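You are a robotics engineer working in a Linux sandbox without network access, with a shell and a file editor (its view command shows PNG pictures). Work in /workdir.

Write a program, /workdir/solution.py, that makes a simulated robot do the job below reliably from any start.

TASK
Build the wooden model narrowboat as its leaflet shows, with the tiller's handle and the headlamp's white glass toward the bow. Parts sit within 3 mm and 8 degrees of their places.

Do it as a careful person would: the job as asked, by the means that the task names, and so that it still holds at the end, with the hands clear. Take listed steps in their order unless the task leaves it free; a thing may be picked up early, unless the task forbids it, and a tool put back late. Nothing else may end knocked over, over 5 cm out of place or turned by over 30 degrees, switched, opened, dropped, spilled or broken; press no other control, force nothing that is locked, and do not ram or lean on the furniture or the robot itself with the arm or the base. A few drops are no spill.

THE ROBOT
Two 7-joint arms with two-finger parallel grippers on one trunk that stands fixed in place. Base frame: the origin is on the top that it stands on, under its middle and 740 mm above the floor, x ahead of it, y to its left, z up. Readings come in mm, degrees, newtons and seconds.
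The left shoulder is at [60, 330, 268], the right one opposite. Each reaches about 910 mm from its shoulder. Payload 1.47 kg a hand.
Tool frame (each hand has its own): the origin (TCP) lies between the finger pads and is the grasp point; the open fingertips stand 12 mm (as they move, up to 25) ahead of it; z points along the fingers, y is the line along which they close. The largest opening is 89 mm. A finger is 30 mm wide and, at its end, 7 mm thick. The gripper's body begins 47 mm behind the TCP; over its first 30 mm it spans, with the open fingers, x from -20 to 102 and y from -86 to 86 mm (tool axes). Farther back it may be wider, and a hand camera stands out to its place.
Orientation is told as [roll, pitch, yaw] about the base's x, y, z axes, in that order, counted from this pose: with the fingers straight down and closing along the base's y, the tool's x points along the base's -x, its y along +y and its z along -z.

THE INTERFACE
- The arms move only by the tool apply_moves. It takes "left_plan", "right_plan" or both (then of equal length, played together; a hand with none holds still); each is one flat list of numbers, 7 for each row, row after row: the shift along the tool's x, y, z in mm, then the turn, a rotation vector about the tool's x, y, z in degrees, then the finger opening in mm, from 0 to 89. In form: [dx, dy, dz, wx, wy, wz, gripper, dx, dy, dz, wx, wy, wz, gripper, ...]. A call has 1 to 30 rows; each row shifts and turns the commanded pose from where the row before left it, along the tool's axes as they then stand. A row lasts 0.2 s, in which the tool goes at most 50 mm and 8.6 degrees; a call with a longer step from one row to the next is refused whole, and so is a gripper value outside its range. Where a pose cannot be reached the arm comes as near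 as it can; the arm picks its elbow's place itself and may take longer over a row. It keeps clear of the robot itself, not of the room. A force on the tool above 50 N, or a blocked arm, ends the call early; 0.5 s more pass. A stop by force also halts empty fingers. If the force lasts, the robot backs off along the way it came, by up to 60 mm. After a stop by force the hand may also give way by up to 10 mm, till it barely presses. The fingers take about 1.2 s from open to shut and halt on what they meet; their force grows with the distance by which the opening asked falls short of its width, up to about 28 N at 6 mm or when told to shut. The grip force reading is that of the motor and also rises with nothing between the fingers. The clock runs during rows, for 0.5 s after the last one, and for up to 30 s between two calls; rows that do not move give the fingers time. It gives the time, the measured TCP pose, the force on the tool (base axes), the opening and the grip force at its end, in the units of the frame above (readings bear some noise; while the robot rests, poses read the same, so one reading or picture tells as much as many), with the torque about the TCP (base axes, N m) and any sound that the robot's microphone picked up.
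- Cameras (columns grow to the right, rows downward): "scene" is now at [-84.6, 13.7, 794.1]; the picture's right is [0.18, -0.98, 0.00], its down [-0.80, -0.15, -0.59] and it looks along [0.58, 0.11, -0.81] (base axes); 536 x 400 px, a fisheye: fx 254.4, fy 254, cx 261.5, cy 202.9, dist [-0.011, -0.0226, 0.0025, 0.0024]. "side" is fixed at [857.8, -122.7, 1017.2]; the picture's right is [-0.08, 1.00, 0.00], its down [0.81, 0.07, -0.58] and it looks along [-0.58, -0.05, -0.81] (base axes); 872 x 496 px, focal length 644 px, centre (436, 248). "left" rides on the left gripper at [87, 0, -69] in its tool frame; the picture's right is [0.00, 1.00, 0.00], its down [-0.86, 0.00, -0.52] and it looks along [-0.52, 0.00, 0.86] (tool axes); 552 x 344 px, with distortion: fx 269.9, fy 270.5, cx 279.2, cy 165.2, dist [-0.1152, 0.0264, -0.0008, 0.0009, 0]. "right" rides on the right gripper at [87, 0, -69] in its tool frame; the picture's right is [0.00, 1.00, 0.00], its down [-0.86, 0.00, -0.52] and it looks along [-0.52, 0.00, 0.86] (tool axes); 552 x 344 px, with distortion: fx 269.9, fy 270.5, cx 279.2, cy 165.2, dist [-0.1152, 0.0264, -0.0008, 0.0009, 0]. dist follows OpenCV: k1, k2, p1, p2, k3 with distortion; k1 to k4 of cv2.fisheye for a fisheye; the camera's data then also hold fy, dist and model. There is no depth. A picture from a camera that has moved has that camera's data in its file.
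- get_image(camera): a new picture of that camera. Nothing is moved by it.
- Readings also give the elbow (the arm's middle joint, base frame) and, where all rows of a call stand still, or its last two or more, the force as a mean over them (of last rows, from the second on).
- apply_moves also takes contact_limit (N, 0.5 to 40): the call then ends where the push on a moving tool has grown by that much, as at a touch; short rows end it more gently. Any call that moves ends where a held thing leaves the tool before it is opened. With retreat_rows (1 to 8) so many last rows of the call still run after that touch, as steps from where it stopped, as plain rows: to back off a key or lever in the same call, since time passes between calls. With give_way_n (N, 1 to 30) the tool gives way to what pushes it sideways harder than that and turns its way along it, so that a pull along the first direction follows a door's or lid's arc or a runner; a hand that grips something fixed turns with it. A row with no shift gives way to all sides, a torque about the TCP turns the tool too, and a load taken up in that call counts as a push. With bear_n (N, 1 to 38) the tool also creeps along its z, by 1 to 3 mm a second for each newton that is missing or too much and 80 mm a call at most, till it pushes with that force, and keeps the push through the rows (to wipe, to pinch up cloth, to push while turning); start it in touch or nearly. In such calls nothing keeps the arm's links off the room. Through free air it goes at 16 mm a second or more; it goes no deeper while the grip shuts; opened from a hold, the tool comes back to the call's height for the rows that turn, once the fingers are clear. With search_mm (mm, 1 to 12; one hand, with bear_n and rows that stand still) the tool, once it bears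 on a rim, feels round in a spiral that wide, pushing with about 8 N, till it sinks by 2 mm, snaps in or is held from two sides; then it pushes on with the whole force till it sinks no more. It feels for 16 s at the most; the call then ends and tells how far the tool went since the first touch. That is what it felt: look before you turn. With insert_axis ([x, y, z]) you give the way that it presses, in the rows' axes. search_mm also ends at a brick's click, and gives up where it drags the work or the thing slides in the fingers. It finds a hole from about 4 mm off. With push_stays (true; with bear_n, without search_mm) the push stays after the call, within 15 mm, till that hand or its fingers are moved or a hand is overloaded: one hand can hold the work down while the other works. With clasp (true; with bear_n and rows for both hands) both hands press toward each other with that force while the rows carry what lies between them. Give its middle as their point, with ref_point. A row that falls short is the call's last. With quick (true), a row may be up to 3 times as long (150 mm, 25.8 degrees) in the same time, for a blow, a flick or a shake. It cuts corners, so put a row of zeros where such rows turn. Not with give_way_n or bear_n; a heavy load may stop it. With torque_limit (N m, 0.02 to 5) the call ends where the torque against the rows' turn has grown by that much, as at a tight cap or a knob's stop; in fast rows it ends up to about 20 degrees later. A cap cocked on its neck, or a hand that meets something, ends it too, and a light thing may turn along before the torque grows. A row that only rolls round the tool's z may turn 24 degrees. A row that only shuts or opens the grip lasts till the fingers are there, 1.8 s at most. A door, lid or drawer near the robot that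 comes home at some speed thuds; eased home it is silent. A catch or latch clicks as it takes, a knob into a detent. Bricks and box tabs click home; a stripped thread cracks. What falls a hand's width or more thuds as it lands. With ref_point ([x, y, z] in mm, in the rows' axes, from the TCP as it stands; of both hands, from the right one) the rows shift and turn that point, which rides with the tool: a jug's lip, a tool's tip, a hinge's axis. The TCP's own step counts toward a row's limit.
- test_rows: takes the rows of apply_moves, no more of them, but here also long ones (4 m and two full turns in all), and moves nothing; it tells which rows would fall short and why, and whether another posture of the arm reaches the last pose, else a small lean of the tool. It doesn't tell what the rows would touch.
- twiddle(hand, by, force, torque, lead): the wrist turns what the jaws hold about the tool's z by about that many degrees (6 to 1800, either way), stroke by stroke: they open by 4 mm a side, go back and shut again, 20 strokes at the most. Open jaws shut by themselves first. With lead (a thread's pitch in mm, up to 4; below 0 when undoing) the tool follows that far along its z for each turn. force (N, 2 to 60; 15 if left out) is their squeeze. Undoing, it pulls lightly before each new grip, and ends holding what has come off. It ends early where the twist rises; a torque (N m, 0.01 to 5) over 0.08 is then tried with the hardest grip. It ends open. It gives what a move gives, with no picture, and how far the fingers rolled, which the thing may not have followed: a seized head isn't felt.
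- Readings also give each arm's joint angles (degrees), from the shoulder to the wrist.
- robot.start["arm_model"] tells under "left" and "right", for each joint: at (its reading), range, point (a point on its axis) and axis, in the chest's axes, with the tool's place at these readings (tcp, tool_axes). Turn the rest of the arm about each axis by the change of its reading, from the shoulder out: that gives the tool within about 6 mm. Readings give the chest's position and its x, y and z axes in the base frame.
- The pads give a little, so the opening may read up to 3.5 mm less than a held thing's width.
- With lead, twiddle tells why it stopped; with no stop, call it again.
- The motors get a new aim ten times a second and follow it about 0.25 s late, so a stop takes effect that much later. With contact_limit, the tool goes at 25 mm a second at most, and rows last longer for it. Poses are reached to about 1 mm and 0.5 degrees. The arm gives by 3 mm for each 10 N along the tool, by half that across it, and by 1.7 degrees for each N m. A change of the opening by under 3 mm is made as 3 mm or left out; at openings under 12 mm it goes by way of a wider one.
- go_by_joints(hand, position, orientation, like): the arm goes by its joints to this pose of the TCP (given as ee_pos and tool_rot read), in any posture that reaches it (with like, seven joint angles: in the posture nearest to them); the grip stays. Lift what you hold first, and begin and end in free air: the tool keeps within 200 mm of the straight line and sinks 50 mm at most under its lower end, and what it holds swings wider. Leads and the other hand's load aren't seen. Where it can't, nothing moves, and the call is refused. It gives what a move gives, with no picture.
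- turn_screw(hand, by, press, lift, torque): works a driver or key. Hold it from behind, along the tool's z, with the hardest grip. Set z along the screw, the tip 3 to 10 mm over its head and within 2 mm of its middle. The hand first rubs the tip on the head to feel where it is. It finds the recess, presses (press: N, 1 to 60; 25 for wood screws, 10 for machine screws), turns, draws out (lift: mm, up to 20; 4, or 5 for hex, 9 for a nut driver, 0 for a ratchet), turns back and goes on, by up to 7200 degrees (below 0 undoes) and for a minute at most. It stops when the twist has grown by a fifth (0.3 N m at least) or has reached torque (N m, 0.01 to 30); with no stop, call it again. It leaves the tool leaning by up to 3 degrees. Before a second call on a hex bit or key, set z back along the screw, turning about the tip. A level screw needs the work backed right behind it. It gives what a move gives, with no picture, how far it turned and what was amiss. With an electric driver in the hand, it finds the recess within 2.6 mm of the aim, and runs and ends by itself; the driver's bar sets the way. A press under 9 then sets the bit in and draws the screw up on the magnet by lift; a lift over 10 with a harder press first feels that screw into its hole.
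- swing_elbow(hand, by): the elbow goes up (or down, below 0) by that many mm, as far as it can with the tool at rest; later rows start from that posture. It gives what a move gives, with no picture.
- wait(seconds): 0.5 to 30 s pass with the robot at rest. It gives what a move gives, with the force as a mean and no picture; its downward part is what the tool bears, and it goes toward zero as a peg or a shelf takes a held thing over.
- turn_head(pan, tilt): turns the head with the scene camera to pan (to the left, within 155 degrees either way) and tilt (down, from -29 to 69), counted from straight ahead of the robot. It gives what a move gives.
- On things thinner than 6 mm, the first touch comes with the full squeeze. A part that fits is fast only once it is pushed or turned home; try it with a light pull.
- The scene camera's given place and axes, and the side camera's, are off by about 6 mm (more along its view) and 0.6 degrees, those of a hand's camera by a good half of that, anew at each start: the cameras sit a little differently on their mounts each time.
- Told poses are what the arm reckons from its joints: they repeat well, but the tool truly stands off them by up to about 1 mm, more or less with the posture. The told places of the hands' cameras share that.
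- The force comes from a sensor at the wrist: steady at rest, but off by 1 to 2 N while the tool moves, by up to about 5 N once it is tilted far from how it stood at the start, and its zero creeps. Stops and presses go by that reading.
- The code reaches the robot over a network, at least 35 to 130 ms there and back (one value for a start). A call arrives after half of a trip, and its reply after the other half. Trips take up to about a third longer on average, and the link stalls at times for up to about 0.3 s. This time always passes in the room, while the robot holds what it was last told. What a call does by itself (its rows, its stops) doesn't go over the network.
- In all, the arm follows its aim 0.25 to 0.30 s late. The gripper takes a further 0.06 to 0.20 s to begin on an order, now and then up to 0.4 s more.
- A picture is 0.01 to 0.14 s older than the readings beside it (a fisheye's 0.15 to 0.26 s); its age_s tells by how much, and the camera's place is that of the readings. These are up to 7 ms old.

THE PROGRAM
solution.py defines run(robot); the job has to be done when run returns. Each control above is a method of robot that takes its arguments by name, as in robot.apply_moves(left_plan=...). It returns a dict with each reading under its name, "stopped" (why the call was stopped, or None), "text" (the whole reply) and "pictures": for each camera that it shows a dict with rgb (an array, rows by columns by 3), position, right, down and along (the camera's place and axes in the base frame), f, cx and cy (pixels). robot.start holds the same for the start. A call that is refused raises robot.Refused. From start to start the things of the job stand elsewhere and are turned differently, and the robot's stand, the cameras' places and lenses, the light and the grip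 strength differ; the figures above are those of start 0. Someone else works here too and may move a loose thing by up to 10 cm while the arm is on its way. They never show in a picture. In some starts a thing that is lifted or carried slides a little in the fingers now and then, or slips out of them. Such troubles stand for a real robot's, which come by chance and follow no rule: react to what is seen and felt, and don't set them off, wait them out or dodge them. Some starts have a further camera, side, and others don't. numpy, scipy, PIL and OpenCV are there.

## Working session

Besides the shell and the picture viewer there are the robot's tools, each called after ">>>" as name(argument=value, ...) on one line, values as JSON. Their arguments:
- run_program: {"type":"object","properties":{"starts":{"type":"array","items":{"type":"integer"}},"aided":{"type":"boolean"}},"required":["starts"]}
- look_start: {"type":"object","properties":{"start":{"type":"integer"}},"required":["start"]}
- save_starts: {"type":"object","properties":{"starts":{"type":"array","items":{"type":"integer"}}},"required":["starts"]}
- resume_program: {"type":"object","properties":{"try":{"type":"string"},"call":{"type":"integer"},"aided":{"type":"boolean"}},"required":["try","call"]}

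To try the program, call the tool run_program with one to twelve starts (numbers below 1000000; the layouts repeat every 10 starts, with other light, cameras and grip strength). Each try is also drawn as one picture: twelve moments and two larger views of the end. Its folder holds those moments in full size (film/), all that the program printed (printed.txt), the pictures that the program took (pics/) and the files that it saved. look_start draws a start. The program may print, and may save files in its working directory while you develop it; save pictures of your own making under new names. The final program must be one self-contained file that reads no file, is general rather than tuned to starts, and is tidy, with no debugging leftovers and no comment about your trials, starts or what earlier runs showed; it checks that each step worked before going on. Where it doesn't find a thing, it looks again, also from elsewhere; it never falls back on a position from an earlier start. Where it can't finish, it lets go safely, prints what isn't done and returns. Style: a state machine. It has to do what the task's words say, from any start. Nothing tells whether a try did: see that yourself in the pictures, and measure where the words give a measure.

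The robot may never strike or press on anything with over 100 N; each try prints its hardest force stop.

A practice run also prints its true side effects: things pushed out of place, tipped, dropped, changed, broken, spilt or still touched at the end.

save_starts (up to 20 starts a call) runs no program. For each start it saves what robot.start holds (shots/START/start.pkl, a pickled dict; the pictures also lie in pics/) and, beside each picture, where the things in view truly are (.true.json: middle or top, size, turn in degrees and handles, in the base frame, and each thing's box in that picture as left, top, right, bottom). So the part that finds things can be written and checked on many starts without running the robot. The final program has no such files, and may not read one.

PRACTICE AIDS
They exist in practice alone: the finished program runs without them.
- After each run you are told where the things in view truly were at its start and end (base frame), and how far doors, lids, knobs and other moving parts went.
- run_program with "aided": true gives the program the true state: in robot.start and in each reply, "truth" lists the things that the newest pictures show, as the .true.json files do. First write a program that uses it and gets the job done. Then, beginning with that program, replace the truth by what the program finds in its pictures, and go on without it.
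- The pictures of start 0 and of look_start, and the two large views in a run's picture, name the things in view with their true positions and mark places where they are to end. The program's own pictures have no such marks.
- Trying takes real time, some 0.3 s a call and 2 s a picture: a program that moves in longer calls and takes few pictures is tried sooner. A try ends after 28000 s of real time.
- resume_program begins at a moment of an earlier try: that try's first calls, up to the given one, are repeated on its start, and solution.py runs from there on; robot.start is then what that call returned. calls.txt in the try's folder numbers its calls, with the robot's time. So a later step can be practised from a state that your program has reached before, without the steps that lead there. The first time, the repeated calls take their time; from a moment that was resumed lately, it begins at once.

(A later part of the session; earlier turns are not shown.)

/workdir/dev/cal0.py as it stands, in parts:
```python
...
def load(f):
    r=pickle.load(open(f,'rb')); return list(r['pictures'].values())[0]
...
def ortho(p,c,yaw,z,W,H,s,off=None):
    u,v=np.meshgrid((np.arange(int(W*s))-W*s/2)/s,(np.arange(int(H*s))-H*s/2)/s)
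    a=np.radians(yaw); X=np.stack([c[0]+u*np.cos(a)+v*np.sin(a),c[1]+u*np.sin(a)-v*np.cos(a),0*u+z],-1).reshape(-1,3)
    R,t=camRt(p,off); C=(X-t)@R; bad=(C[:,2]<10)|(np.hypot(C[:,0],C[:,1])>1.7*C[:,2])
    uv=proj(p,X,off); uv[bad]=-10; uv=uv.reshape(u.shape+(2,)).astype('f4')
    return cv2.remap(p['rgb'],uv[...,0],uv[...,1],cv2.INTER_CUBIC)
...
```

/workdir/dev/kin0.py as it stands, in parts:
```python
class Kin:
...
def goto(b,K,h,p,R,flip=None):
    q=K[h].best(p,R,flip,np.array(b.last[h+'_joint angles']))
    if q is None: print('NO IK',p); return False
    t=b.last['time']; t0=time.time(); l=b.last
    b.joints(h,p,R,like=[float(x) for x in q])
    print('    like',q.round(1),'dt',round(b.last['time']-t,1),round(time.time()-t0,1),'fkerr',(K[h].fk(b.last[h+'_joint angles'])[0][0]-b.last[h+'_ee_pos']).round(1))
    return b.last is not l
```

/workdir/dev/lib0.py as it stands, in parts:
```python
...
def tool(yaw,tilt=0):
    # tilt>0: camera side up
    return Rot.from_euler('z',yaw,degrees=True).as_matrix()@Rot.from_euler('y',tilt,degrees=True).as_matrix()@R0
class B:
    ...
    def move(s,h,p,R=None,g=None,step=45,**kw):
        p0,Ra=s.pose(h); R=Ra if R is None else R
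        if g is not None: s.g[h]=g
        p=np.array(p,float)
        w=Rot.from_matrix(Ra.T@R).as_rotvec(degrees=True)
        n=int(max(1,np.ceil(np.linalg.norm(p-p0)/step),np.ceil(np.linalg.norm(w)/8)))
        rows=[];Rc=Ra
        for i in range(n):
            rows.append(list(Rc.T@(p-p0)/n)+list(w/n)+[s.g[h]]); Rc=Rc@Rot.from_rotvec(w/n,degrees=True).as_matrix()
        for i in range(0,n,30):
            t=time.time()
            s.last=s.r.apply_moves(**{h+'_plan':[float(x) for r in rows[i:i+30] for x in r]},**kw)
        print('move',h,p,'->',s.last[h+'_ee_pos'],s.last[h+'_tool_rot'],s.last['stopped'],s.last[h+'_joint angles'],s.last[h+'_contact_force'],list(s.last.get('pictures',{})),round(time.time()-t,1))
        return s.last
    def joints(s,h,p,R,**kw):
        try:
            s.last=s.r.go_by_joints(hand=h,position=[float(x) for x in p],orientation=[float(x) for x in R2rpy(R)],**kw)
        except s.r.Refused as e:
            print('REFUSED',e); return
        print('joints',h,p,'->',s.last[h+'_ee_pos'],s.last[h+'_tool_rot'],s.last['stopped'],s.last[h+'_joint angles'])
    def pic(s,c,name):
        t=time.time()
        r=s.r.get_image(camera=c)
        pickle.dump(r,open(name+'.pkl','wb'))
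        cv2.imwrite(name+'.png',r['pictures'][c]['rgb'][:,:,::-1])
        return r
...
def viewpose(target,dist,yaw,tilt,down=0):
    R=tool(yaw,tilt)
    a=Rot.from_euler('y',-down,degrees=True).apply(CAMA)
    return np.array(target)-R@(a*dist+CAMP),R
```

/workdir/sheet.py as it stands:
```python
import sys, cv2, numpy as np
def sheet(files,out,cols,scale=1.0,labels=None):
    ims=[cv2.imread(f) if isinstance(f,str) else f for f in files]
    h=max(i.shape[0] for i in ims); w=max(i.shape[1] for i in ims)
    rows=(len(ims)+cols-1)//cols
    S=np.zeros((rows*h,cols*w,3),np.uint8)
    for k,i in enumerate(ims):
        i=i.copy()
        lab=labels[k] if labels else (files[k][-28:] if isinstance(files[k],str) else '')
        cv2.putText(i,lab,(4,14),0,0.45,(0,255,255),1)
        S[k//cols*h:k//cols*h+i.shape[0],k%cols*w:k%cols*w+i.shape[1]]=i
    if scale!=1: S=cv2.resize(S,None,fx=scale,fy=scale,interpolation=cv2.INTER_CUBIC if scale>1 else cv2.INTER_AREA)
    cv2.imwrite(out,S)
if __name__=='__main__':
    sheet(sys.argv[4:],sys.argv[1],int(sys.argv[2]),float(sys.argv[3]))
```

View /workdir/v/a.png

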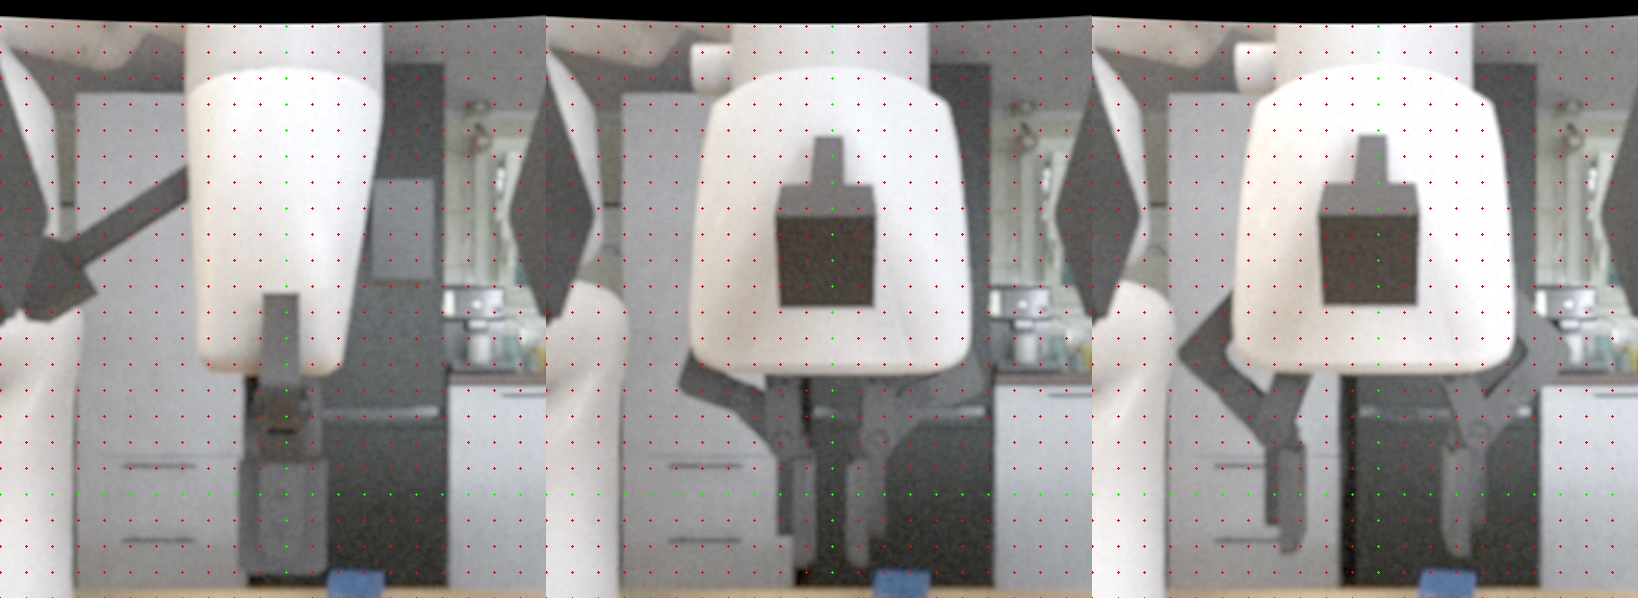

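View /workdir/v/b.png

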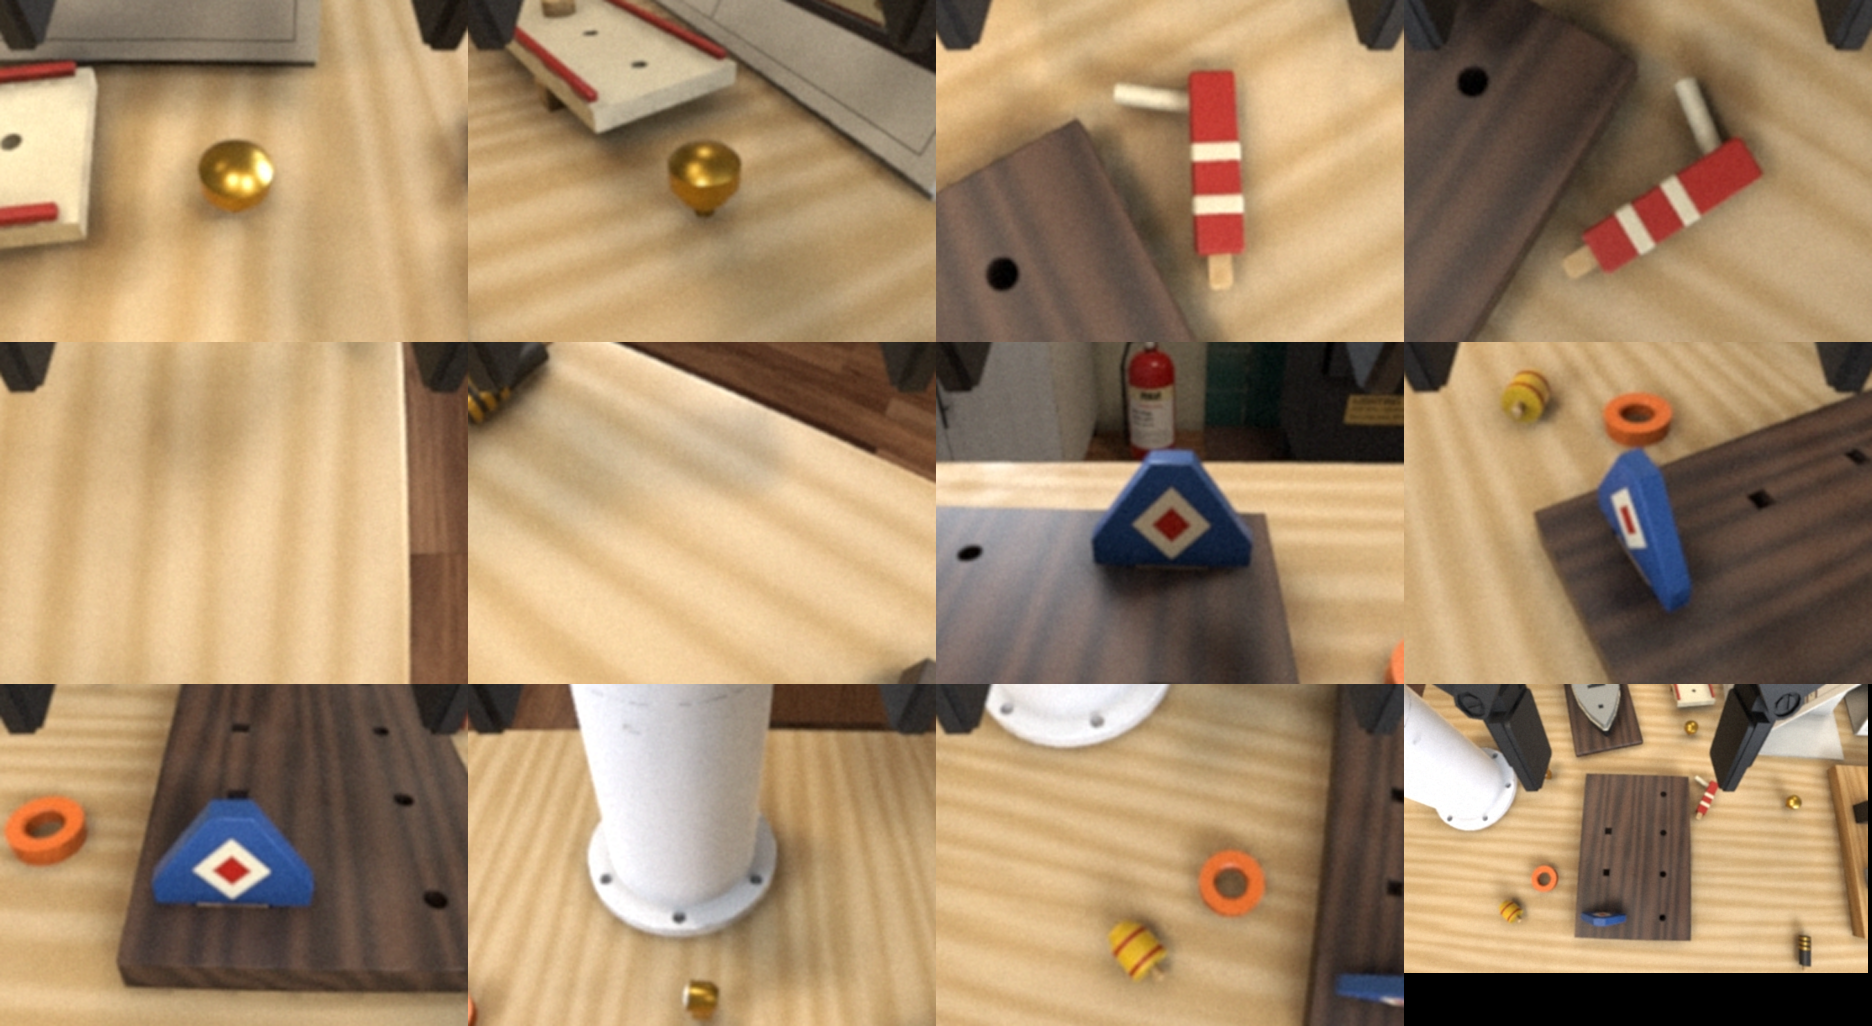

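```bash
cd /workdir
sed -i "s/print('move',h,p,'->'/if VERB: print('move',h,p,'->'/; s/print('joints',h,p/if VERB: print('joints',h,p/; 1a VERB=False" dev/lib0.py; sed -i "s/^    print('    like'/    if VERB: print('    like'/" dev/kin0.py
cat > dev/t4.py <<'E'
def T(b,name):
    r=b.r.get_image(camera='scene'); r2=b.r.get_image(camera='side')
    return [t for t in r['truth']+r2['truth'] if t['name']==name][0]
def run(robot):
    b=B(robot); K={h:Kin(robot.start,h) for h in('left','right')}
    b.move('left',[350,200,330])
    goto(b,K,'left',[200,600,300],tool(0))
    k=0
    goto(b,K,'right',[300,-450,250],tool(0))
    for tgt,d,yaw,tilt in [((382,-215,18),130,-153+180,-45),((382,-215,18),130,-63+180,-45),((382,-215,18),130,70,-10),((382,-215,18),130,-153,-15),((387,-144,12),130,60,-45),((387,-144,12),130,60,20),
                           ((408,-383,10),120,0,20),((408,-383,10),120,90,20),((99,-64,7),150,150,20),((99,-64,7),150,110,10),((460,-235,6),130,90,-30),
                           ((256,-130,44),180,90,20),((256,-130,44),180,0,20),((256,-130,44),180,180,0),((256,-130,44),180,135,-25),((256,-130,44),180,45,-25),((256,-100,44),300,45,10),((389,30,20),200,45,10),((389,30,20),200,90,20),((389,30,20),200,0,-35)]:
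        p,R=viewpose(tgt,d,yaw,tilt,-5)
        if goto(b,K,'right',p+[0,0,130],R):
            b.move('right',p,R); robot.wait(seconds=0.5); b.pic('right',f'R{k}'); b.move('right',p+[0,0,130],R)
        k+=1
    goto(b,K,'right',[300,-450,250],tool(0))
    for name,h,z,w in (('red cabin','left',28,56),('blue cabin','left',28,56),('green cabin','left',28,56),('cabin roof','left',31,58)):
        t=T(b,name); c=t['centre']; yaw=(t['yaw']+90)%180-90
        goto(b,K,h,[c[0],c[1],160],tool(yaw)); b.move(h,[c[0],c[1],100],tool(yaw),89)
        t=T(b,name); c=t['centre']; yaw=(t['yaw']+90)%180-90
        b.move(h,[c[0],c[1],100],tool(yaw),80); b.pic(h,name[:3]+'_above')
        b.move(h,[c[0],c[1],z],tool(yaw),80)
        b.last=robot.apply_moves(left_plan=[0,0,0,0,0,0,0]); b.g[h]=0
        print(name,b.last['left_opening'],b.last['left_grasp_force'],b.last['left_contact_force'],b.last['left_ee_pos'])
        b.pic(h,name[:3]+'_grip')
        b.move(h,[c[0],c[1],180],tool(yaw)); print(b.last['left_contact_force'])
        goto(b,K,h,[300,60,260],tool(-90,-70)); b.pic(h,name[:3]+'_held')
        p,R=viewpose((300,30,250),200,90,-60,-10); goto(b,K,'right',p,R); b.last=robot.wait(seconds=.5)
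        r=b.pic('right',name[:3]+'_under'); print(b.last['left_ee_pos'],b.last['left_tool_rot'],b.last['left_opening'],[t for t in r['truth'] if t['name']==name])
        goto(b,K,'right',[300,-450,250],tool(0))
        goto(b,K,h,[c[0],c[1],180],tool(yaw)); b.move(h,[c[0],c[1],z+8],tool(yaw)); b.move(h,[c[0],c[1],z-3],tool(yaw),contact_limit=4); print(b.last['text'][:300])
        b.last=robot.apply_moves(left_plan=[0,0,0,0,0,0,80]); b.g[h]=80
        b.move(h,[c[0],c[1],180],tool(yaw))
E
cat dev/lib0.py dev/kin0.py dev/t4.py > solution.py
```

```text
(no output)
```

>>> run_program(starts=[4], aided=true)

```text
start 4: the program ran to its end; ended at 240 s after 187 calls; force stops 0; side effects: none; picture: runs/006_start4/film.png
truly, at the start (base frame, mm): model hull middle [256.0, 29.0, 26.0], turned -90.0 degrees; red cabin middle [481.0, 340.0, 21.0], turned 77.0 degrees; blue cabin middle [283.0, 466.0, 17.0], turned 102.0 degrees; green cabin middle [253.0, 339.0, 21.0], turned 158.0 degrees; cabin roof middle [389.0, 68.0, 21.0], turned -86.0 degrees; model chimney middle [99.0, -64.0, 7.0], turned 63.0 degrees; model water can middle [408.0, -383.0, 10.0], turned -41.0 degrees; mushroom vent middle [135.0, -9.0, 12.0], turned -157.0 degrees; mushroom vent middle [387.0, -144.0, 12.0], turned 20.0 degrees; model life ring middle [310.0, -328.0, 5.0], turned 50.0 degrees; model tiller middle [460.0, -235.0, 6.0], turned 176.0 degrees; bow board middle [162.0, -416.0, 32.0], turned -104.0 degrees; model headlamp middle [382.0, -215.0, 18.0], turned -153.0 degrees; model boat leaflet middle [547.0, 44.0, 133.0], turned -90.0 degrees; roof rest middle [389.0, 68.0, 6.0], turned -86.0 degrees; grey relay middle [620.0, -360.0, 26.0], turned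 0.0 degrees
truly, at the end (base frame, mm): model hull middle [256.0, 29.0, 26.0], turned -90.0 degrees; red cabin middle [481.0, 341.0, 21.0], turned 77.0 degrees; blue cabin middle [283.0, 469.0, 17.0], turned 102.0 degrees; green cabin middle [254.0, 341.0, 21.0], turned 161.0 degrees; cabin roof middle [389.0, 67.0, 21.0], turned -86.0 degrees; model chimney middle [99.0, -64.0, 7.0], turned 63.0 degrees; model water can middle [408.0, -383.0, 10.0], turned -41.0 degrees; mushroom vent middle [135.0, -9.0, 12.0], turned -157.0 degrees; mushroom vent middle [387.0, -144.0, 12.0], turned 20.0 degrees; model life ring middle [310.0, -328.0, 5.0], turned 50.0 degrees; model tiller middle [460.0, -235.0, 6.0], turned 176.0 degrees; bow board middle [162.0, -416.0, 32.0], turned -104.0 degrees; model headlamp middle [382.0, -215.0, 18.0], turned -153.0 degrees; roof rest middle [389.0, 68.0, 6.0], turned -86.0 degrees; model boat leaflet middle [547.0, 44.0, 133.0], turned -90.0 degrees; peg board middle [214.0, -348.0, 8.0], turned -104.0 degrees
REFUSED it found no way there; nothing moved
NO IK [ 453.01674004 -383.          164.68501247]
red cabin 56.1 27.5 [0.3, 0.0, 0.1] [480.4, 339.3, 27.9]
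[-0.4, 0.1, -1.0]
REFUSED it found no way there; nothing moved
[481.1, 340.0, 180.0] [0.1, 0.0, 77.0] 56.1 [{'name': 'red cabin', 'centre': [482.0, 341.0, 173.0], 'size': [70.0, 56.0, 42.0], 'yaw': 77.0, 'tilt': 0, 'foot_top_z': [152.0, 194.0]}]
time: 154.0
left_ee_pos: [480.6, 340.2, 27.9]
left_tool_rot: [0.0, 0.0, 77.0]
left_contact_force: [0.2, 0.0, 0.7]
left_moment: [0.02, 0.08, 0.0]
left_opening: 56.1
left_grasp_force: 27.4
left_joint angles: [-2.7, 13.0, 1.3, 139.3, -0.6, 27.8, -103.9]
left_elbow: [176.9, 334.1, 542.0]
right_ee_pos: [
blue cabin 56.1 27.5 [-0.3, -0.2, 0.0] [283.4, 465.9, 28.2]
[0.0, -0.2, -0.8]
[299.9, 59.9, 259.7] [0.0, -70.0, -90.0] 56.1 [{'name': 'blue cabin', 'centre': [300.0, 50.0, 255.0], 'size': [50.0, 56.0, 34.0], 'yaw': 90.0, 'tilt': 70, 'foot_top_z': [226.0, 285.0]}]
time: 182.0
left_ee_pos: [282.9, 466.0, 33.8]
left_tool_rot: [-0.2, 0.1, -78.0]
left_contact_force: [-0.2, -0.3, -0.1]
left_moment: [0.05, -0.01, 0.0]
left_opening: 56.1
left_grasp_force: 26.3
left_joint angles: [-33.6, -14.2, 2.8, 170.9, 1.4, 23.4, 69.9]
left_elbow: [44.0, 316.2, 565.0]
right_ee_po
green cabin 5.9 27.5 [0.1, 0.2, 0.0] [253.8, 339.9, 62.3]
[0.3, -0.4, -1.0]
[300.2, 59.9, 259.9] [-0.4, -70.0, -89.5] 5.9 [{'name': 'green cabin', 'centre': [301.0, 22.0, 242.0], 'size': [119.0, 56.0, 42.0], 'yaw': 93.0, 'tilt': 62, 'foot_top_z': [179.0, 305.0]}]
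time: 209.6
left_ee_pos: [255.2, 340.0, 61.9]
left_tool_rot: [-0.1, 0.1, -22.1]
left_contact_force: [-0.2, -0.1, -1.5]
left_moment: [0.02, -0.04, -0.02]
left_opening: 5.9
left_grasp_force: 27.2
left_joint angles: [16.2, -46.6, -32.0, 181.1, -32.5, 45.7, 174.9]
left_elbow: [-107.1, 408.0, 502.1]
left
cabin roof 58.1 27.7 [-0.5, 0.0, 0.3] [388.8, 68.6, 31.2]
[-0.3, 0.1, -0.9]
[300.4, 59.7, 260.0] [0.2, -70.0, -90.3] 58.1 [{'name': 'cabin roof', 'centre': [301.0, 50.0, 256.0], 'size': [245.0, 58.0, 17.0], 'yaw': -90.0, 'tilt': 70, 'foot_top_z': [138.0, 374.0]}]
time: 237.2
left_ee_pos: [389.4, 67.3, 31.2]
left_tool_rot: [-0.2, 0.0, -85.6]
left_contact_force: [-0.1, -0.4, -0.5]
left_moment: [0.06, -0.03, 0.01]
left_opening: 58.1
left_grasp_force: 27.3
left_joint angles: [36.5, 12.5, 1.9, 139.1, -0.7, 28.6, 133.4]
left_elbow: [151.1, 260.0, 543.1]
right_ee_p
```

```bash
cd /workdir; python3 - <<'E'
import sys,glob,os; sys.path.insert(0,'/workdir')
from sheet import *
d='runs/006_start4/'
ims=[]
for k in (0,1,2,3,4,5,7,8,9,10):
    if not os.path.exists(d+f'R{k}.png'): continue
    im=cv2.imread(d+f'R{k}.png')[::-1,::-1]
    ims.append(cv2.resize(im[140:270,210:340],None,fx=3,fy=3,interpolation=cv2.INTER_CUBIC))
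sheet(ims,'v/a.png',5)
sheet([cv2.imread(d+f+'.png')[::-1,::-1] for f in 'blu_under gre_under cab_under red_grip blu_held cab_grip'.split()],'v/b.png',3)
E
```

```text
(no output)
```

View /workdir/v/a.png

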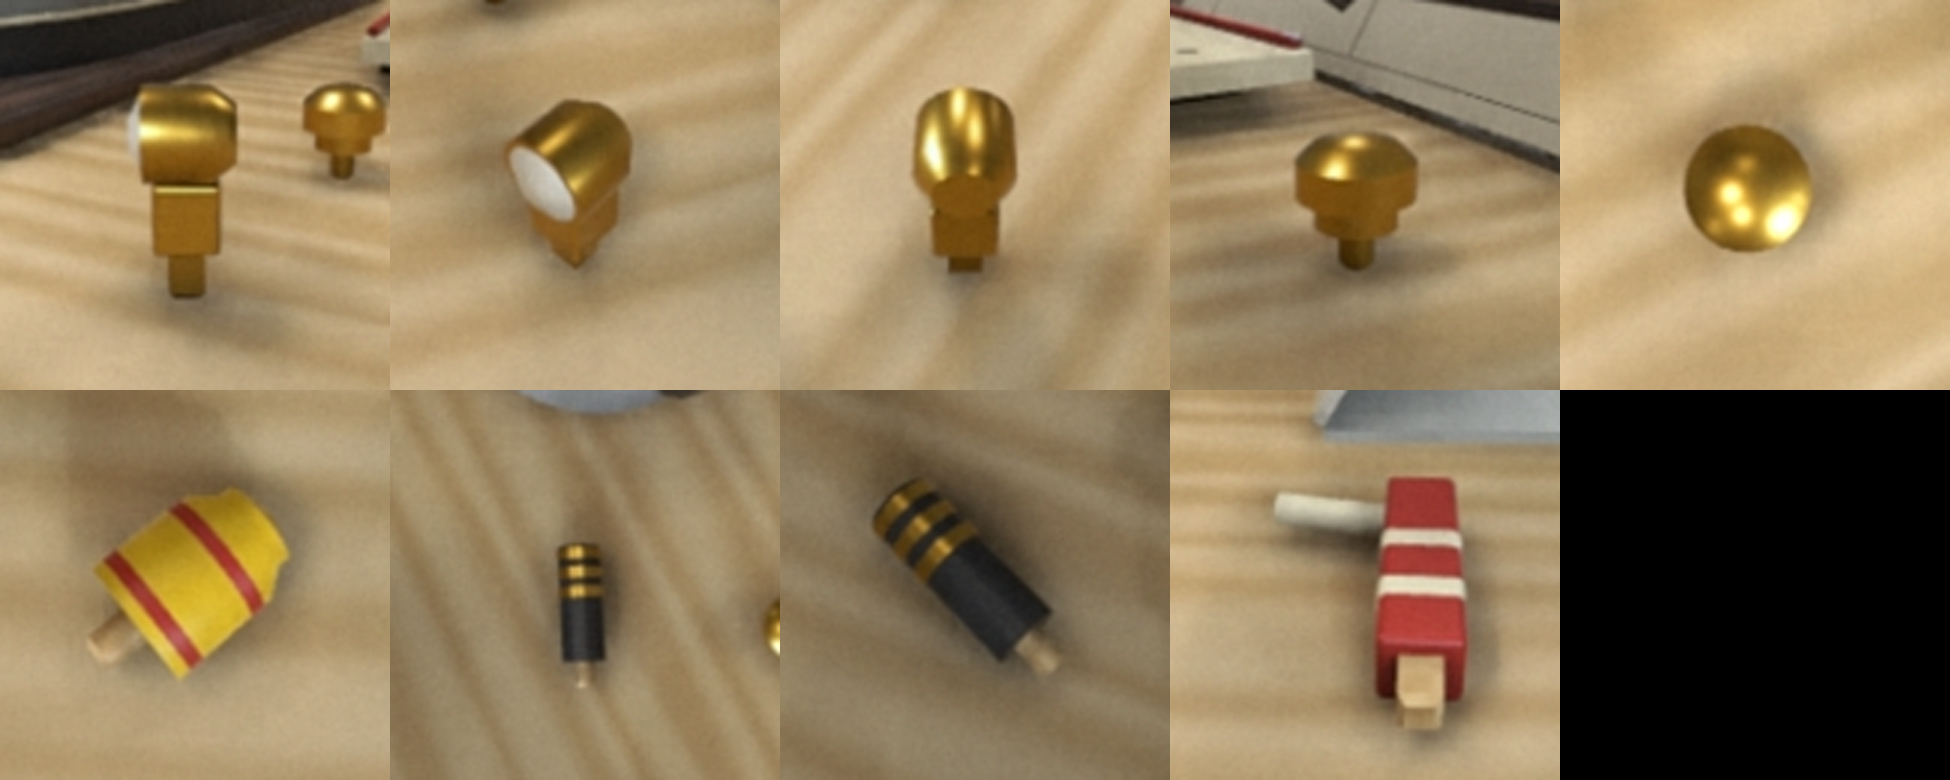

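View /workdir/v/b.png

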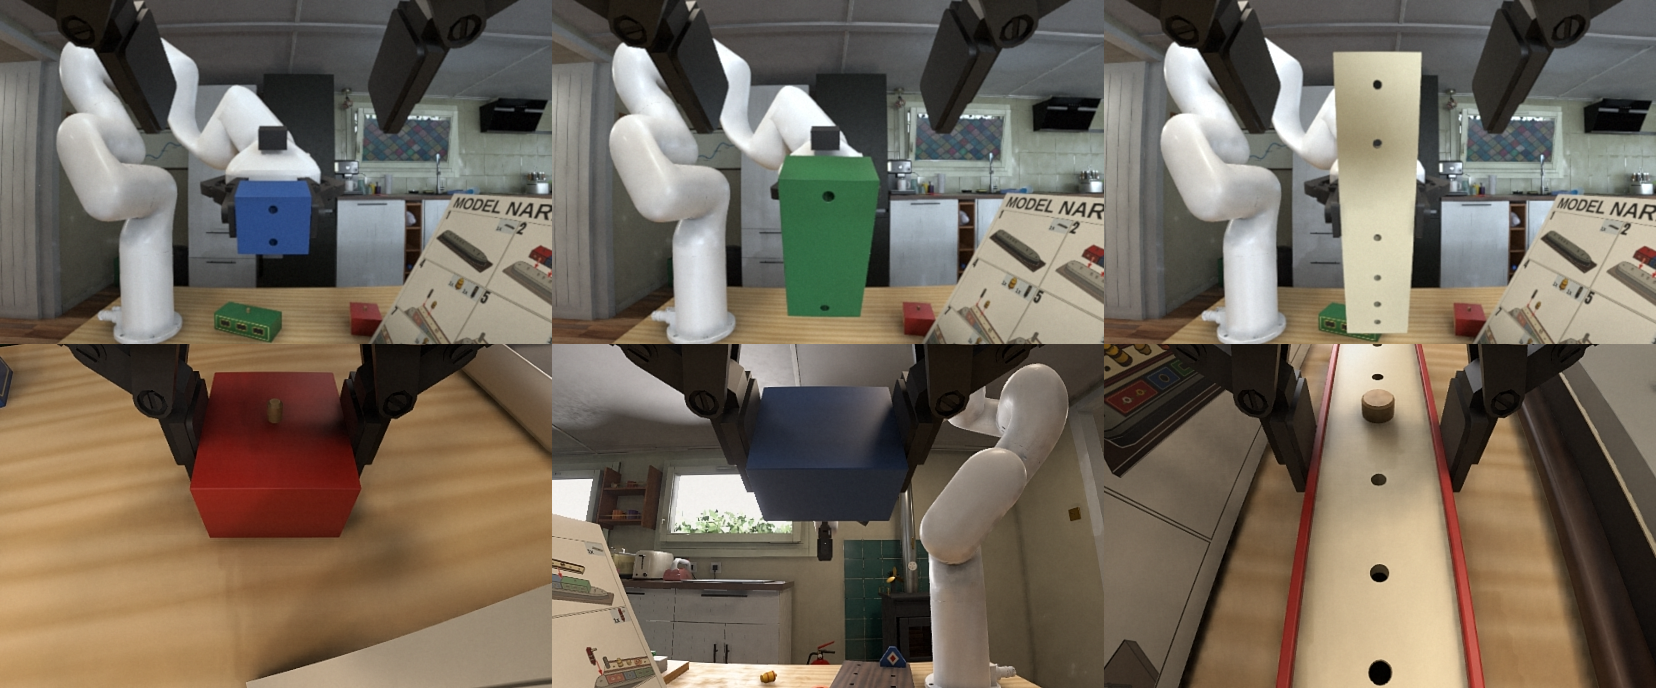

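```bash
cd /workdir
mkdir -p src; cat > src/a_geometry.py <<'E'
"""Builds the wooden model narrowboat with two arms and their hand cameras.

Lengths are in mm, angles in degrees, poses are 4x4 matrices in the base frame.
"""
import itertools
from dataclasses import dataclass, field

import cv2
import numpy as np
from scipy.optimize import least_squares
from scipy.spatial import ConvexHull
from scipy.spatial.transform import Rotation

# ---------------------------------------------------------------- geometry

X, Y, Z = np.eye(3)
FINGERS_DOWN = np.diag([-1.0, 1.0, -1.0])


def unit(v):
    v = np.asarray(v, float)
    return v / (np.linalg.norm(v, axis=-1, keepdims=True) + 1e-12)


def frame(position=(0, 0, 0), rotation=None):
    pose = np.eye(4)
    pose[:3, 3] = position
    if rotation is not None:
        pose[:3, :3] = rotation
    return pose


def turn(rotvec):
    return frame(rotation=Rotation.from_rotvec(rotvec, degrees=True).as_matrix())


def flat(x, y, yaw, z=0.0):
    return frame((x, y, z)) @ turn(Z * yaw)


def inverse(pose):
    return frame(-pose[:3, :3].T @ pose[:3, 3], pose[:3, :3].T)


def carry(pose, points):
    return np.asarray(points, float) @ pose[:3, :3].T + pose[:3, 3]


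def nudge(pose, step, pivot=(0, 0, 0)):
    """The pose shifted by step[:3] and turned by step[3:] about its point `pivot` (outer axes)."""
    centre = carry(pose, pivot)
    return frame(centre + step[:3]) @ turn(step[3:]) @ frame(-centre) @ pose


def rotvec_of(pose):
    return Rotation.from_matrix(pose[:3, :3]).as_rotvec(degrees=True)


def angle_between(a, b):
    return np.degrees(np.arccos(np.clip((unit(a) * unit(b)).sum(-1), -1, 1)))


def swing(a, b):
    """The least turn that takes direction a to direction b."""
    axis = np.cross(unit(a), unit(b))
    if np.linalg.norm(axis) < 1e-9:
        axis = np.cross(a, X if abs(unit(a)[0]) < 0.9 else Y)
    return turn(unit(axis) * angle_between(a, b))


def gap_between(a, b, point=(0, 0, 0)):
    """How far two poses differ: distance of `point`, and angle."""
    return (np.linalg.norm(carry(a, point) - carry(b, point)),
            np.linalg.norm(rotvec_of(inverse(a) @ b)))


def yaw_of(pose):
    return np.degrees(np.arctan2(pose[1, 0], pose[0, 0]))


class Solid:
    """A convex body between two outlines that have equally many corners."""

    def __init__(self, low, high, paint):
        self.low, self.high, self.paint = np.array(low, float), np.array(high, float), paint
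        low, high = self.low, self.high
        self.corners = np.vstack([low, high])
        self.centre = self.corners.mean(0)
        self.radius = np.linalg.norm(self.corners - self.centre, axis=1).max()
        low2, high2 = np.roll(low, -1, 0), np.roll(high, -1, 0)
        caps = [np.cross(a, b).sum(0) for a, b in ((low, low2), (high, high2))]
        normals = unit(np.vstack([np.cross(high2 - low, high - low2), caps]))
        anchors = np.vstack([low, low[0], high[0]])
        self.normals = normals * np.sign(((anchors - self.centre) * normals).sum(1))[:, None]
        self.offsets = (self.normals * anchors).sum(1)

    def moved(self, pose):
        return Solid(carry(pose, self.low), carry(pose, self.high), self.paint)

    def clearance(self, points):
        """A lower bound of the points' distances from the body; below 0 inside it."""
        return (points @ self.normals.T - self.offsets).max(-1)

    def edges(self):
        """Each edge's two ends and two faces."""
        n = len(self.low)
        for i in range(n):
            yield self.low[i], self.low[(i + 1) % n], i, n
            yield self.high[i], self.high[(i + 1) % n], i, n + 1
            yield self.low[i], self.high[i], i, (i - 1) % n

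    def triangles(self):
        """Each triangle of the surface and its face."""
        n, low, high = len(self.low), self.low, self.high
        for i in range(n):
            j = (i + 1) % n
            yield (low[i], low[j], high[j]), i
            yield (low[i], high[j], high[i]), i
            yield (low[i], low[j], low.mean(0)), n
            yield (high[i], high[j], high.mean(0)), n + 1


def prism(outline, bottom, top, paint):
    return Solid([(x, y, bottom) for x, y in outline], [(x, y, top) for x, y in outline], paint)


def box(xs, ys, zs, paint):
    (a, b), (c, d) = xs, ys
    return prism([(a, c), (b, c), (b, d), (a, d)], *zs, paint)


def block(length, width, bottom, top, paint, x=0.0):
    return box((x - length / 2, x + length / 2), (-width / 2, width / 2), (bottom, top), paint)


def lathe(profile, paint, x=0.0, sides=20):
    """The solids of a turned piece; its profile lists (radius, height)."""
    a = np.arange(sides) * 2 * np.pi / sides
    rings = [np.c_[x + r * np.cos(a), r * np.sin(a), np.full(sides, z)] for r, z in profile]
    return [Solid(low, high, paint) for low, high in zip(rings, rings[1:]) if high[0, 2] > low[0, 2]]


def rod(radius, bottom, top, paint, x=0.0, sides=20):
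    return lathe([(radius, bottom), (radius, top)], paint, x, sides)


def mirrored(half):
    return list(half) + [(x, -y) for x, y in reversed(half)]


def moved(solids, pose):
    return [solid.moved(pose) for solid in solids]


def cast(solids, origin, rays):
    """Depth, paint (-1 for a miss) and normal of what each unit ray meets first."""
    depth = np.full(len(rays), np.inf)
    paint = np.full(len(rays), -1)
    normal = np.zeros((len(rays), 3))
    for solid in solids:
        to_centre = solid.centre - origin
        near = np.flatnonzero(to_centre @ to_centre - (rays @ to_centre) ** 2 < solid.radius ** 2)
        if not len(near):
            continue
        slope = rays[near] @ solid.normals.T
        reach = (solid.offsets - solid.normals @ origin) / np.where(slope == 0, 1e-12, slope)
        entries = np.where(slope < 0, reach, -np.inf)
        entry = entries.max(1)
        hit = (entry < np.where(slope >= 0, reach, np.inf).min(1)) & (entry > 0) & (entry < depth[near])
        depth[near[hit]], paint[near[hit]] = entry[hit], solid.paint
        normal[near[hit]] = solid.normals[entries[hit].argmax(1)]
    return depth, paint, normal


class Shape:
    """Solids in a thing's own frame, with points spread over their edges and their surface."""

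    def __init__(self, solids, step=1.5, samples=400):
        self.solids = solids
        self.corners = np.vstack([solid.corners for solid in solids])
        self.corners = self.corners[ConvexHull(self.corners).vertices]
        self.centre = (self.corners.min(0) + self.corners.max(0)) / 2
        self.radius = np.linalg.norm(self.corners - self.centre, axis=1).max()
        self._spread_on_edges(step)
        self._spread_on_surface(samples)

    def _spread_on_edges(self, step):
        rows = []
        for solid in self.solids:
            for a, b, one, other in solid.edges():
                length = np.linalg.norm(b - a)
                if length > 0.8:
                    count = max(1, round(length / step), min(3, round(length / 1.5)))
                    rest = np.r_[(b - a) / length, solid.normals[one], solid.normals[other]]
                    rows += [np.r_[a + (b - a) * (k + 0.5) / count, rest] for k in range(count)]
        rows = np.array(rows)
        rows = rows[self.clearance(rows[:, :3]) > -0.05]
        self.edge, self.tangent, self.face_a, self.face_b = np.hsplit(rows, 4)

    def _spread_on_surface(self, samples):
        faces = [(corners, solid.normals[face], solid.paint)
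                 for solid in self.solids for corners, face in solid.triangles()]
        corners, normals, paints = (np.array(column) for column in zip(*faces))
        areas = np.linalg.norm(np.cross(corners[:, 1] - corners[:, 0], corners[:, 2] - corners[:, 0]), axis=1) / 2
        chosen = np.searchsorted(np.cumsum(areas), (np.arange(samples) + 0.5) / samples * areas.sum())
        shares = np.random.default_rng(0).dirichlet([1, 1, 1], samples)
        points = (corners[chosen] * shares[:, :, None]).sum(1)
        bare = self.clearance(points + 0.01 * normals[chosen]) > 0
        self.skin, self.skin_normal, self.skin_paint = points[bare], normals[chosen][bare], paints[chosen][bare]
        self.skin_area = areas.sum() / samples

    def clearance(self, points):
        return np.min([solid.clearance(points) for solid in self.solids], axis=0)
E
cat > src/b_kit.py <<'E'


# ---------------------------------------------------------------- the kit

RED, GREEN, BLUE, ORANGE, YELLOW, BRASS, BLACK, CREAM, GREY, WALNUT, PINE, PAPER, WHITE = range(13)
INK = 0.03  # thickness given to painted marks and to the mouths of holes
E
cat > dev/vis0.py <<'E'


class View:
    def __init__(self, picture, offset=np.zeros(6)):
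        self.rgb = picture['rgb']
        axes = np.array([picture['right'], picture['down'], picture['along']]).T
        self.told = frame(picture['position'], Rotation.from_matrix(axes).as_matrix())
        self.f=np.array([picture['f'], picture['fy']]); self.c=np.array([picture['cx'], picture['cy']]); self.dist=np.array(picture['dist'])
        self.K=np.array([[self.f[0],0,self.c[0]],[0,self.f[1],self.c[1]],[0,0,1]])
        self.pose=self.corrected(offset)
        self.smooth=cv2.GaussianBlur(self.rgb.astype('f4'),(0,0),0.6)
    def corrected(self,offset): return self.told@frame(offset[:3])@turn(offset[3:])
    def pixels(self,p):
        z=np.maximum(p[...,2],1); x=p[...,0]/z; y=p[...,1]/z; r=np.minimum(x*x+y*y,4); k1,k2,p1,p2,k3=self.dist
        g=1+r*(k1+r*(k2+r*k3))
        return np.stack([x*g+2*p1*x*y+p2*(r+2*x*x),y*g+p1*(r+2*y*y)+2*p2*x*y],-1)*self.f+self.c
    def rays(self,uv):
        xy=cv2.undistortPointsIter(np.asarray(uv,float).reshape(-1,1,2),self.K,self.dist,None,None,(1,15,0)).reshape(-1,2)
        return unit(np.c_[xy,np.ones(len(xy))])
    def inside(self,uv,m=0): return (uv>=m).all(-1)&(uv<=np.array(self.rgb.shape[1::-1])-1-m).all(-1)

def outline(view,shape,seen):
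    eye=inverse(seen)[:3,3]; to=eye-shape.edge
    a=(to*shape.face_a).sum(1)>0; b=(to*shape.face_b).sum(1)>0
    k=np.flatnonzero((a!=b)|(a&b&((shape.face_a*shape.face_b).sum(1)<.8)))
    p=carry(seen,shape.edge[k]); uv=view.pixels(p); t=view.pixels(carry(seen,shape.edge[k]+.1*shape.tangent[k]))-uv
    n=unit(t[:,::-1]*[1,-1]); ok=view.inside(uv,5)&(p[:,2]>20); k,p,uv,n=k[ok],p[ok],uv[ok],n[ok]
    if not len(k): return k,uv,n,None,None
    d=np.linalg.norm(p,axis=1)
    (da,pa,na),(db,pb,nb)=[cast(shape.solids,eye,view.rays(uv+s*.3*n)@seen[:3,:3]) for s in(-1,1)]
    ok=(np.minimum(da,db)>d-1.5)&(np.minimum(da,db)<d+3)&((pa!=pb)|((na*nb).sum(1)<.5))
    return k[ok],uv[ok],n[ok],pa[ok],pb[ok]
def find_edges(view,uv,n,reach):
    s=np.arange(-reach-1,reach+1.01,.5); g=(uv[:,None]+s[:,None]*n[:,None]).astype('f4')
    c=cv2.remap(view.smooth,g[...,0],g[...,1],cv2.INTER_CUBIC,borderMode=cv2.BORDER_REPLICATE)
    m=np.linalg.norm(c[:,2:]-c[:,:-2],axis=2); s=s[1:-1]
    pk=(m[:,1:-1]>m[:,:-2])&(m[:,1:-1]>=m[:,2:])
    sc=np.where(pk,np.sqrt(m[:,1:-1])*np.exp(-.5*(s[1:-1]/reach)**2),0); j=sc.argmax(1)+1; i=np.arange(len(j))
    a,b,c=m[i,j-1],m[i,j],m[i,j+1]
    return s[j]+.25*(a-c)/np.minimum(a-2*b+c,-1e-6),np.where(sc.max(1)>0,np.clip((b-4)/12,0,1),0)
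E
cat > dev/meas1.py <<'E'
import sys; sys.path[:0]=['/workdir','/workdir/dev']
for f in('src/a_geometry.py','src/b_kit.py','dev/vis0.py'): exec(open('/workdir/'+f).read())
from cal0 import load,ortho; from sheet import sheet
np.set_printoptions(suppress=True,linewidth=160,precision=2)
def fit(pics,build,P,pose0,off0,reaches=(5,3,2,1.5,1.5),freeoff=True,paints=None,maskfingers=True,six=False):
    names=list(P); x=np.r_[off0,np.zeros(6),[P[k] for k in names]]; V=[View(p) for p in pics]; xs=x.copy()
    for reach in reaches:
        sh=build(dict(zip(names,x[12:]))); D=[]
        for i in range(len(names)):
            y=x[12:].copy(); y[i]+=1e-3; s2=build(dict(zip(names,y)))
            from scipy.spatial import cKDTree
            if len(s2.edge)==len(sh.edge): D.append((s2.edge-sh.edge)/1e-3)
            else: D.append((s2.edge[cKDTree(s2.edge).query(sh.edge)[1]]-sh.edge)/1e-3); D[-1][abs(D[-1]).max(1)>3]=0
        D=np.array(D).reshape(len(names),len(sh.edge),3); x0=x.copy(); M=[]
        for v in V:
            seen=inverse(v.corrected(x[:6]))@nudge(pose0,x[6:12]); k,uv,n,pa,pb=outline(v,sh,seen)
            if len(k)<5: continue
            ok=np.ones(len(k),bool)
            if maskfingers: ok&=~((uv[:,1]>195)&(abs(uv[:,0]-279)>80))
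            if paints: ok&=np.isin(pa,paints)|np.isin(pb,paints)
            if ok.sum()<3: continue
            k,uv,n=k[ok],uv[ok],n[ok]; s,w=find_edges(v,uv,n,reach); M.append((v,k,uv+s[:,None]*n,n,w))
        sig=np.r_[np.array([5,5,5,1,1,1])*(1 if freeoff else 1e-4),([9]*6 if six else[9,9,1e-4,1e-4,1e-4,9]),[3]*len(names)]
        def res(x):
            E=sh.edge+np.tensordot(x[12:]-x0[12:],D,1); T=nudge(pose0,x[6:12])
            return np.concatenate([((v.pixels(carry(inverse(v.corrected(x[:6]))@T,E[k]))-t)*n).sum(1)*w for v,k,t,n,w in M]+[.3*(x-xs)/sig])
        r=least_squares(res,x,loss='cauchy',f_scale=reach/4,x_scale=sig); x=r.x
    print('off',x[:6],'pose',nudge(pose0,x[6:12])[:3,3],rotvec_of(nudge(pose0,x[6:12])),'med',np.median(abs(r.fun)).round(3),len(r.fun))
    print({k:round(float(a),2) for k,a in zip(names,x[12:])})
    return x[:6],nudge(pose0,x[6:12]),build(dict(zip(names,x[12:])))
def draw(p,sh,T,off,scale=3,crop=True,size=None):
    v=View(p,off); k,uv,n,_,_=outline(v,sh,inverse(v.pose)@T)
    im=cv2.resize(v.rgb[:,:,::-1],None,fx=scale,fy=scale,interpolation=cv2.INTER_CUBIC)
    for u in uv: cv2.circle(im,tuple((((u+.5)*scale-.5)*8).astype(int)),6,(0,255,0),-1,cv2.LINE_AA,3)
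    if crop and len(uv):
        a=np.maximum((uv.min(0)-8)*scale,0).astype(int); b=((uv.max(0)+8)*scale).astype(int); im=im[a[1]:b[1],a[0]:b[0]]
    return im[::-1,::-1]
def hull(P):
    h=P['h']; o=mirrored([(P['x0'],P['y0']),(P['x1'],P['y1']),(P['x2'],P['w']),(P['x3'],P['w']),(P['x4'],P['y4']),(P['x5'],P['y5']),(P['x6'],P['y6'])])
    S=[block(P['L'],P['W'],0,P['bh'],WALNUT),prism(o,P['bh'],h-.1,BLACK),prism(o,h-.1,h,GREY),block(P['q'],P['q'],h,h+INK,BLACK,P['t']),block(P['q'],P['q'],h,h+INK,BLACK,P['l']),block(P['sl'],P['sw'],h,h+INK,BLACK,P['s'])]
    for i in range(6): S+=lathe([(P['r'],h),(P['r'],h+P['ph']-1),(P['r']-.7,h+P['ph'])],PINE,P[f'p{i}'],12)
    return Shape(S,4)
def roof(P):
    t=P['t']; S=[block(P['L'],P['W'],0,t,CREAM)]+[box((-P['rl'],P['rl']),(s*P['ra'],s*P['rb']),(t,t+P['rh']),RED) for s in(1,-1)]+rod(P['br'],t,t+P['bh'],PINE,P['b'])
    for i in range(6): S+=rod(P['r'],t,t+INK,BLACK,P[f'p{i}'],12)
    return Shape(moved(S,frame((0,0,12))),4)
HP=dict(h=43,x0=-190,y0=12,x1=-183,y1=25,x2=-165.5,w=34,x3=110,x4=140,y4=28.5,x5=169,y5=17,x6=191,y6=2,L=420,W=100,bh=12,q=6.6,t=-172,l=162,s=124.5,sl=6.6,sw=24.6,r=3,ph=8,p0=-130.5,p1=-81,p2=-58,p3=-28.5,p4=-5,p5=88.5)
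RP=dict(t=8,L=245,W=58,rl=118,ra=24,rb=28,rh=3,br=8,bh=9,b=22,r=3.3,p0=-105,p1=-85,p2=-55,p3=-15,p4=60,p5=100)
if __name__=='__main__':
    A=[load(f'runs/004_start0/L{k}.pkl') for k in range(19)]
    off,T,sh=fit(A[:13]+A[17:],hull,HP,flat(210.4,-71.5,-77),np.load('dev/offL0.npy'),(6,4,3,2,1.5,1.5)); np.save('dev/offL0b.npy',off)
    ims=[draw(A[1],sh,T,off,2),ortho(A[13],(368,-77),-82,20,270,80,4,off)[:,:,::-1]]
    B=[load(f'runs/006_start4/R{k}.pkl') for k in range(11,20)]
    off,T,sh=fit(B[:8],hull,HP,flat(256,29,-90),np.zeros(6),(8,6,4,3,2,1.5,1.5)); np.save('dev/offR4.npy',off)
    ims.append(draw(B[3],sh,T,off,2))
    sheet(ims,'v/a.png',1)
E
time python3 dev/meas1.py
```

```text
off [-0.46  1.56 -1.76 -0.23  0.4  -0.12] pose [210.7  -70.44  -0.  ] [  0.     0.   -77.23] med 0.152 8045
{'h': 41.67, 'x0': -189.84, 'y0': 12.01, 'x1': -182.84, 'y1': 24.95, 'x2': -165.05, 'w': 33.93, 'x3': 110.3, 'x4': 140.1, 'y4': 28.98, 'x5': 170.41, 'y5': 16.91, 'x6': 192.1, 'y6': 2.06, 'L': 420.54, 'W': 100.11, 'bh': 8.86, 'q': 6.58, 't': -171.8, 'l': 163.29, 's': 125.31, 'sl': 6.44, 'sw': 24.95, 'r': 2.67, 'ph': 9.65, 'p0': -128.58, 'p1': -80.21, 'p2': -57.36, 'p3': -29.33, 'p4': -6.42, 'p5': 90.58}
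off [-0.49  2.63 -2.01  0.36  0.3   0.  ] pose [255.85  32.15  -0.  ] [ -0.     0.   -90.16] med 0.173 4310
{'h': 42.4, 'x0': -190.0, 'y0': 12.0, 'x1': -183.0, 'y1': 25.0, 'x2': -162.56, 'w': 33.87, 'x3': 112.26, 'x4': 142.44, 'y4': 28.88, 'x5': 172.37, 'y5': 16.97, 'x6': 194.37, 'y6': 1.99, 'L': 425.08, 'W': 100.25, 'bh': 8.12, 'q': 6.43, 't': -172.0, 'l': 165.29, 's': 127.37, 'sl': 6.56, 'sw': 24.8, 'r': 2.84, 'ph': 9.24, 'p0': -126.38, 'p1': -78.18, 'p2': -55.59, 'p3': -27.71, 'p4': -4.37, 'p5': 92.63}
real	0m48.568s
user	0m55.165s
sys	0m2.272s
```

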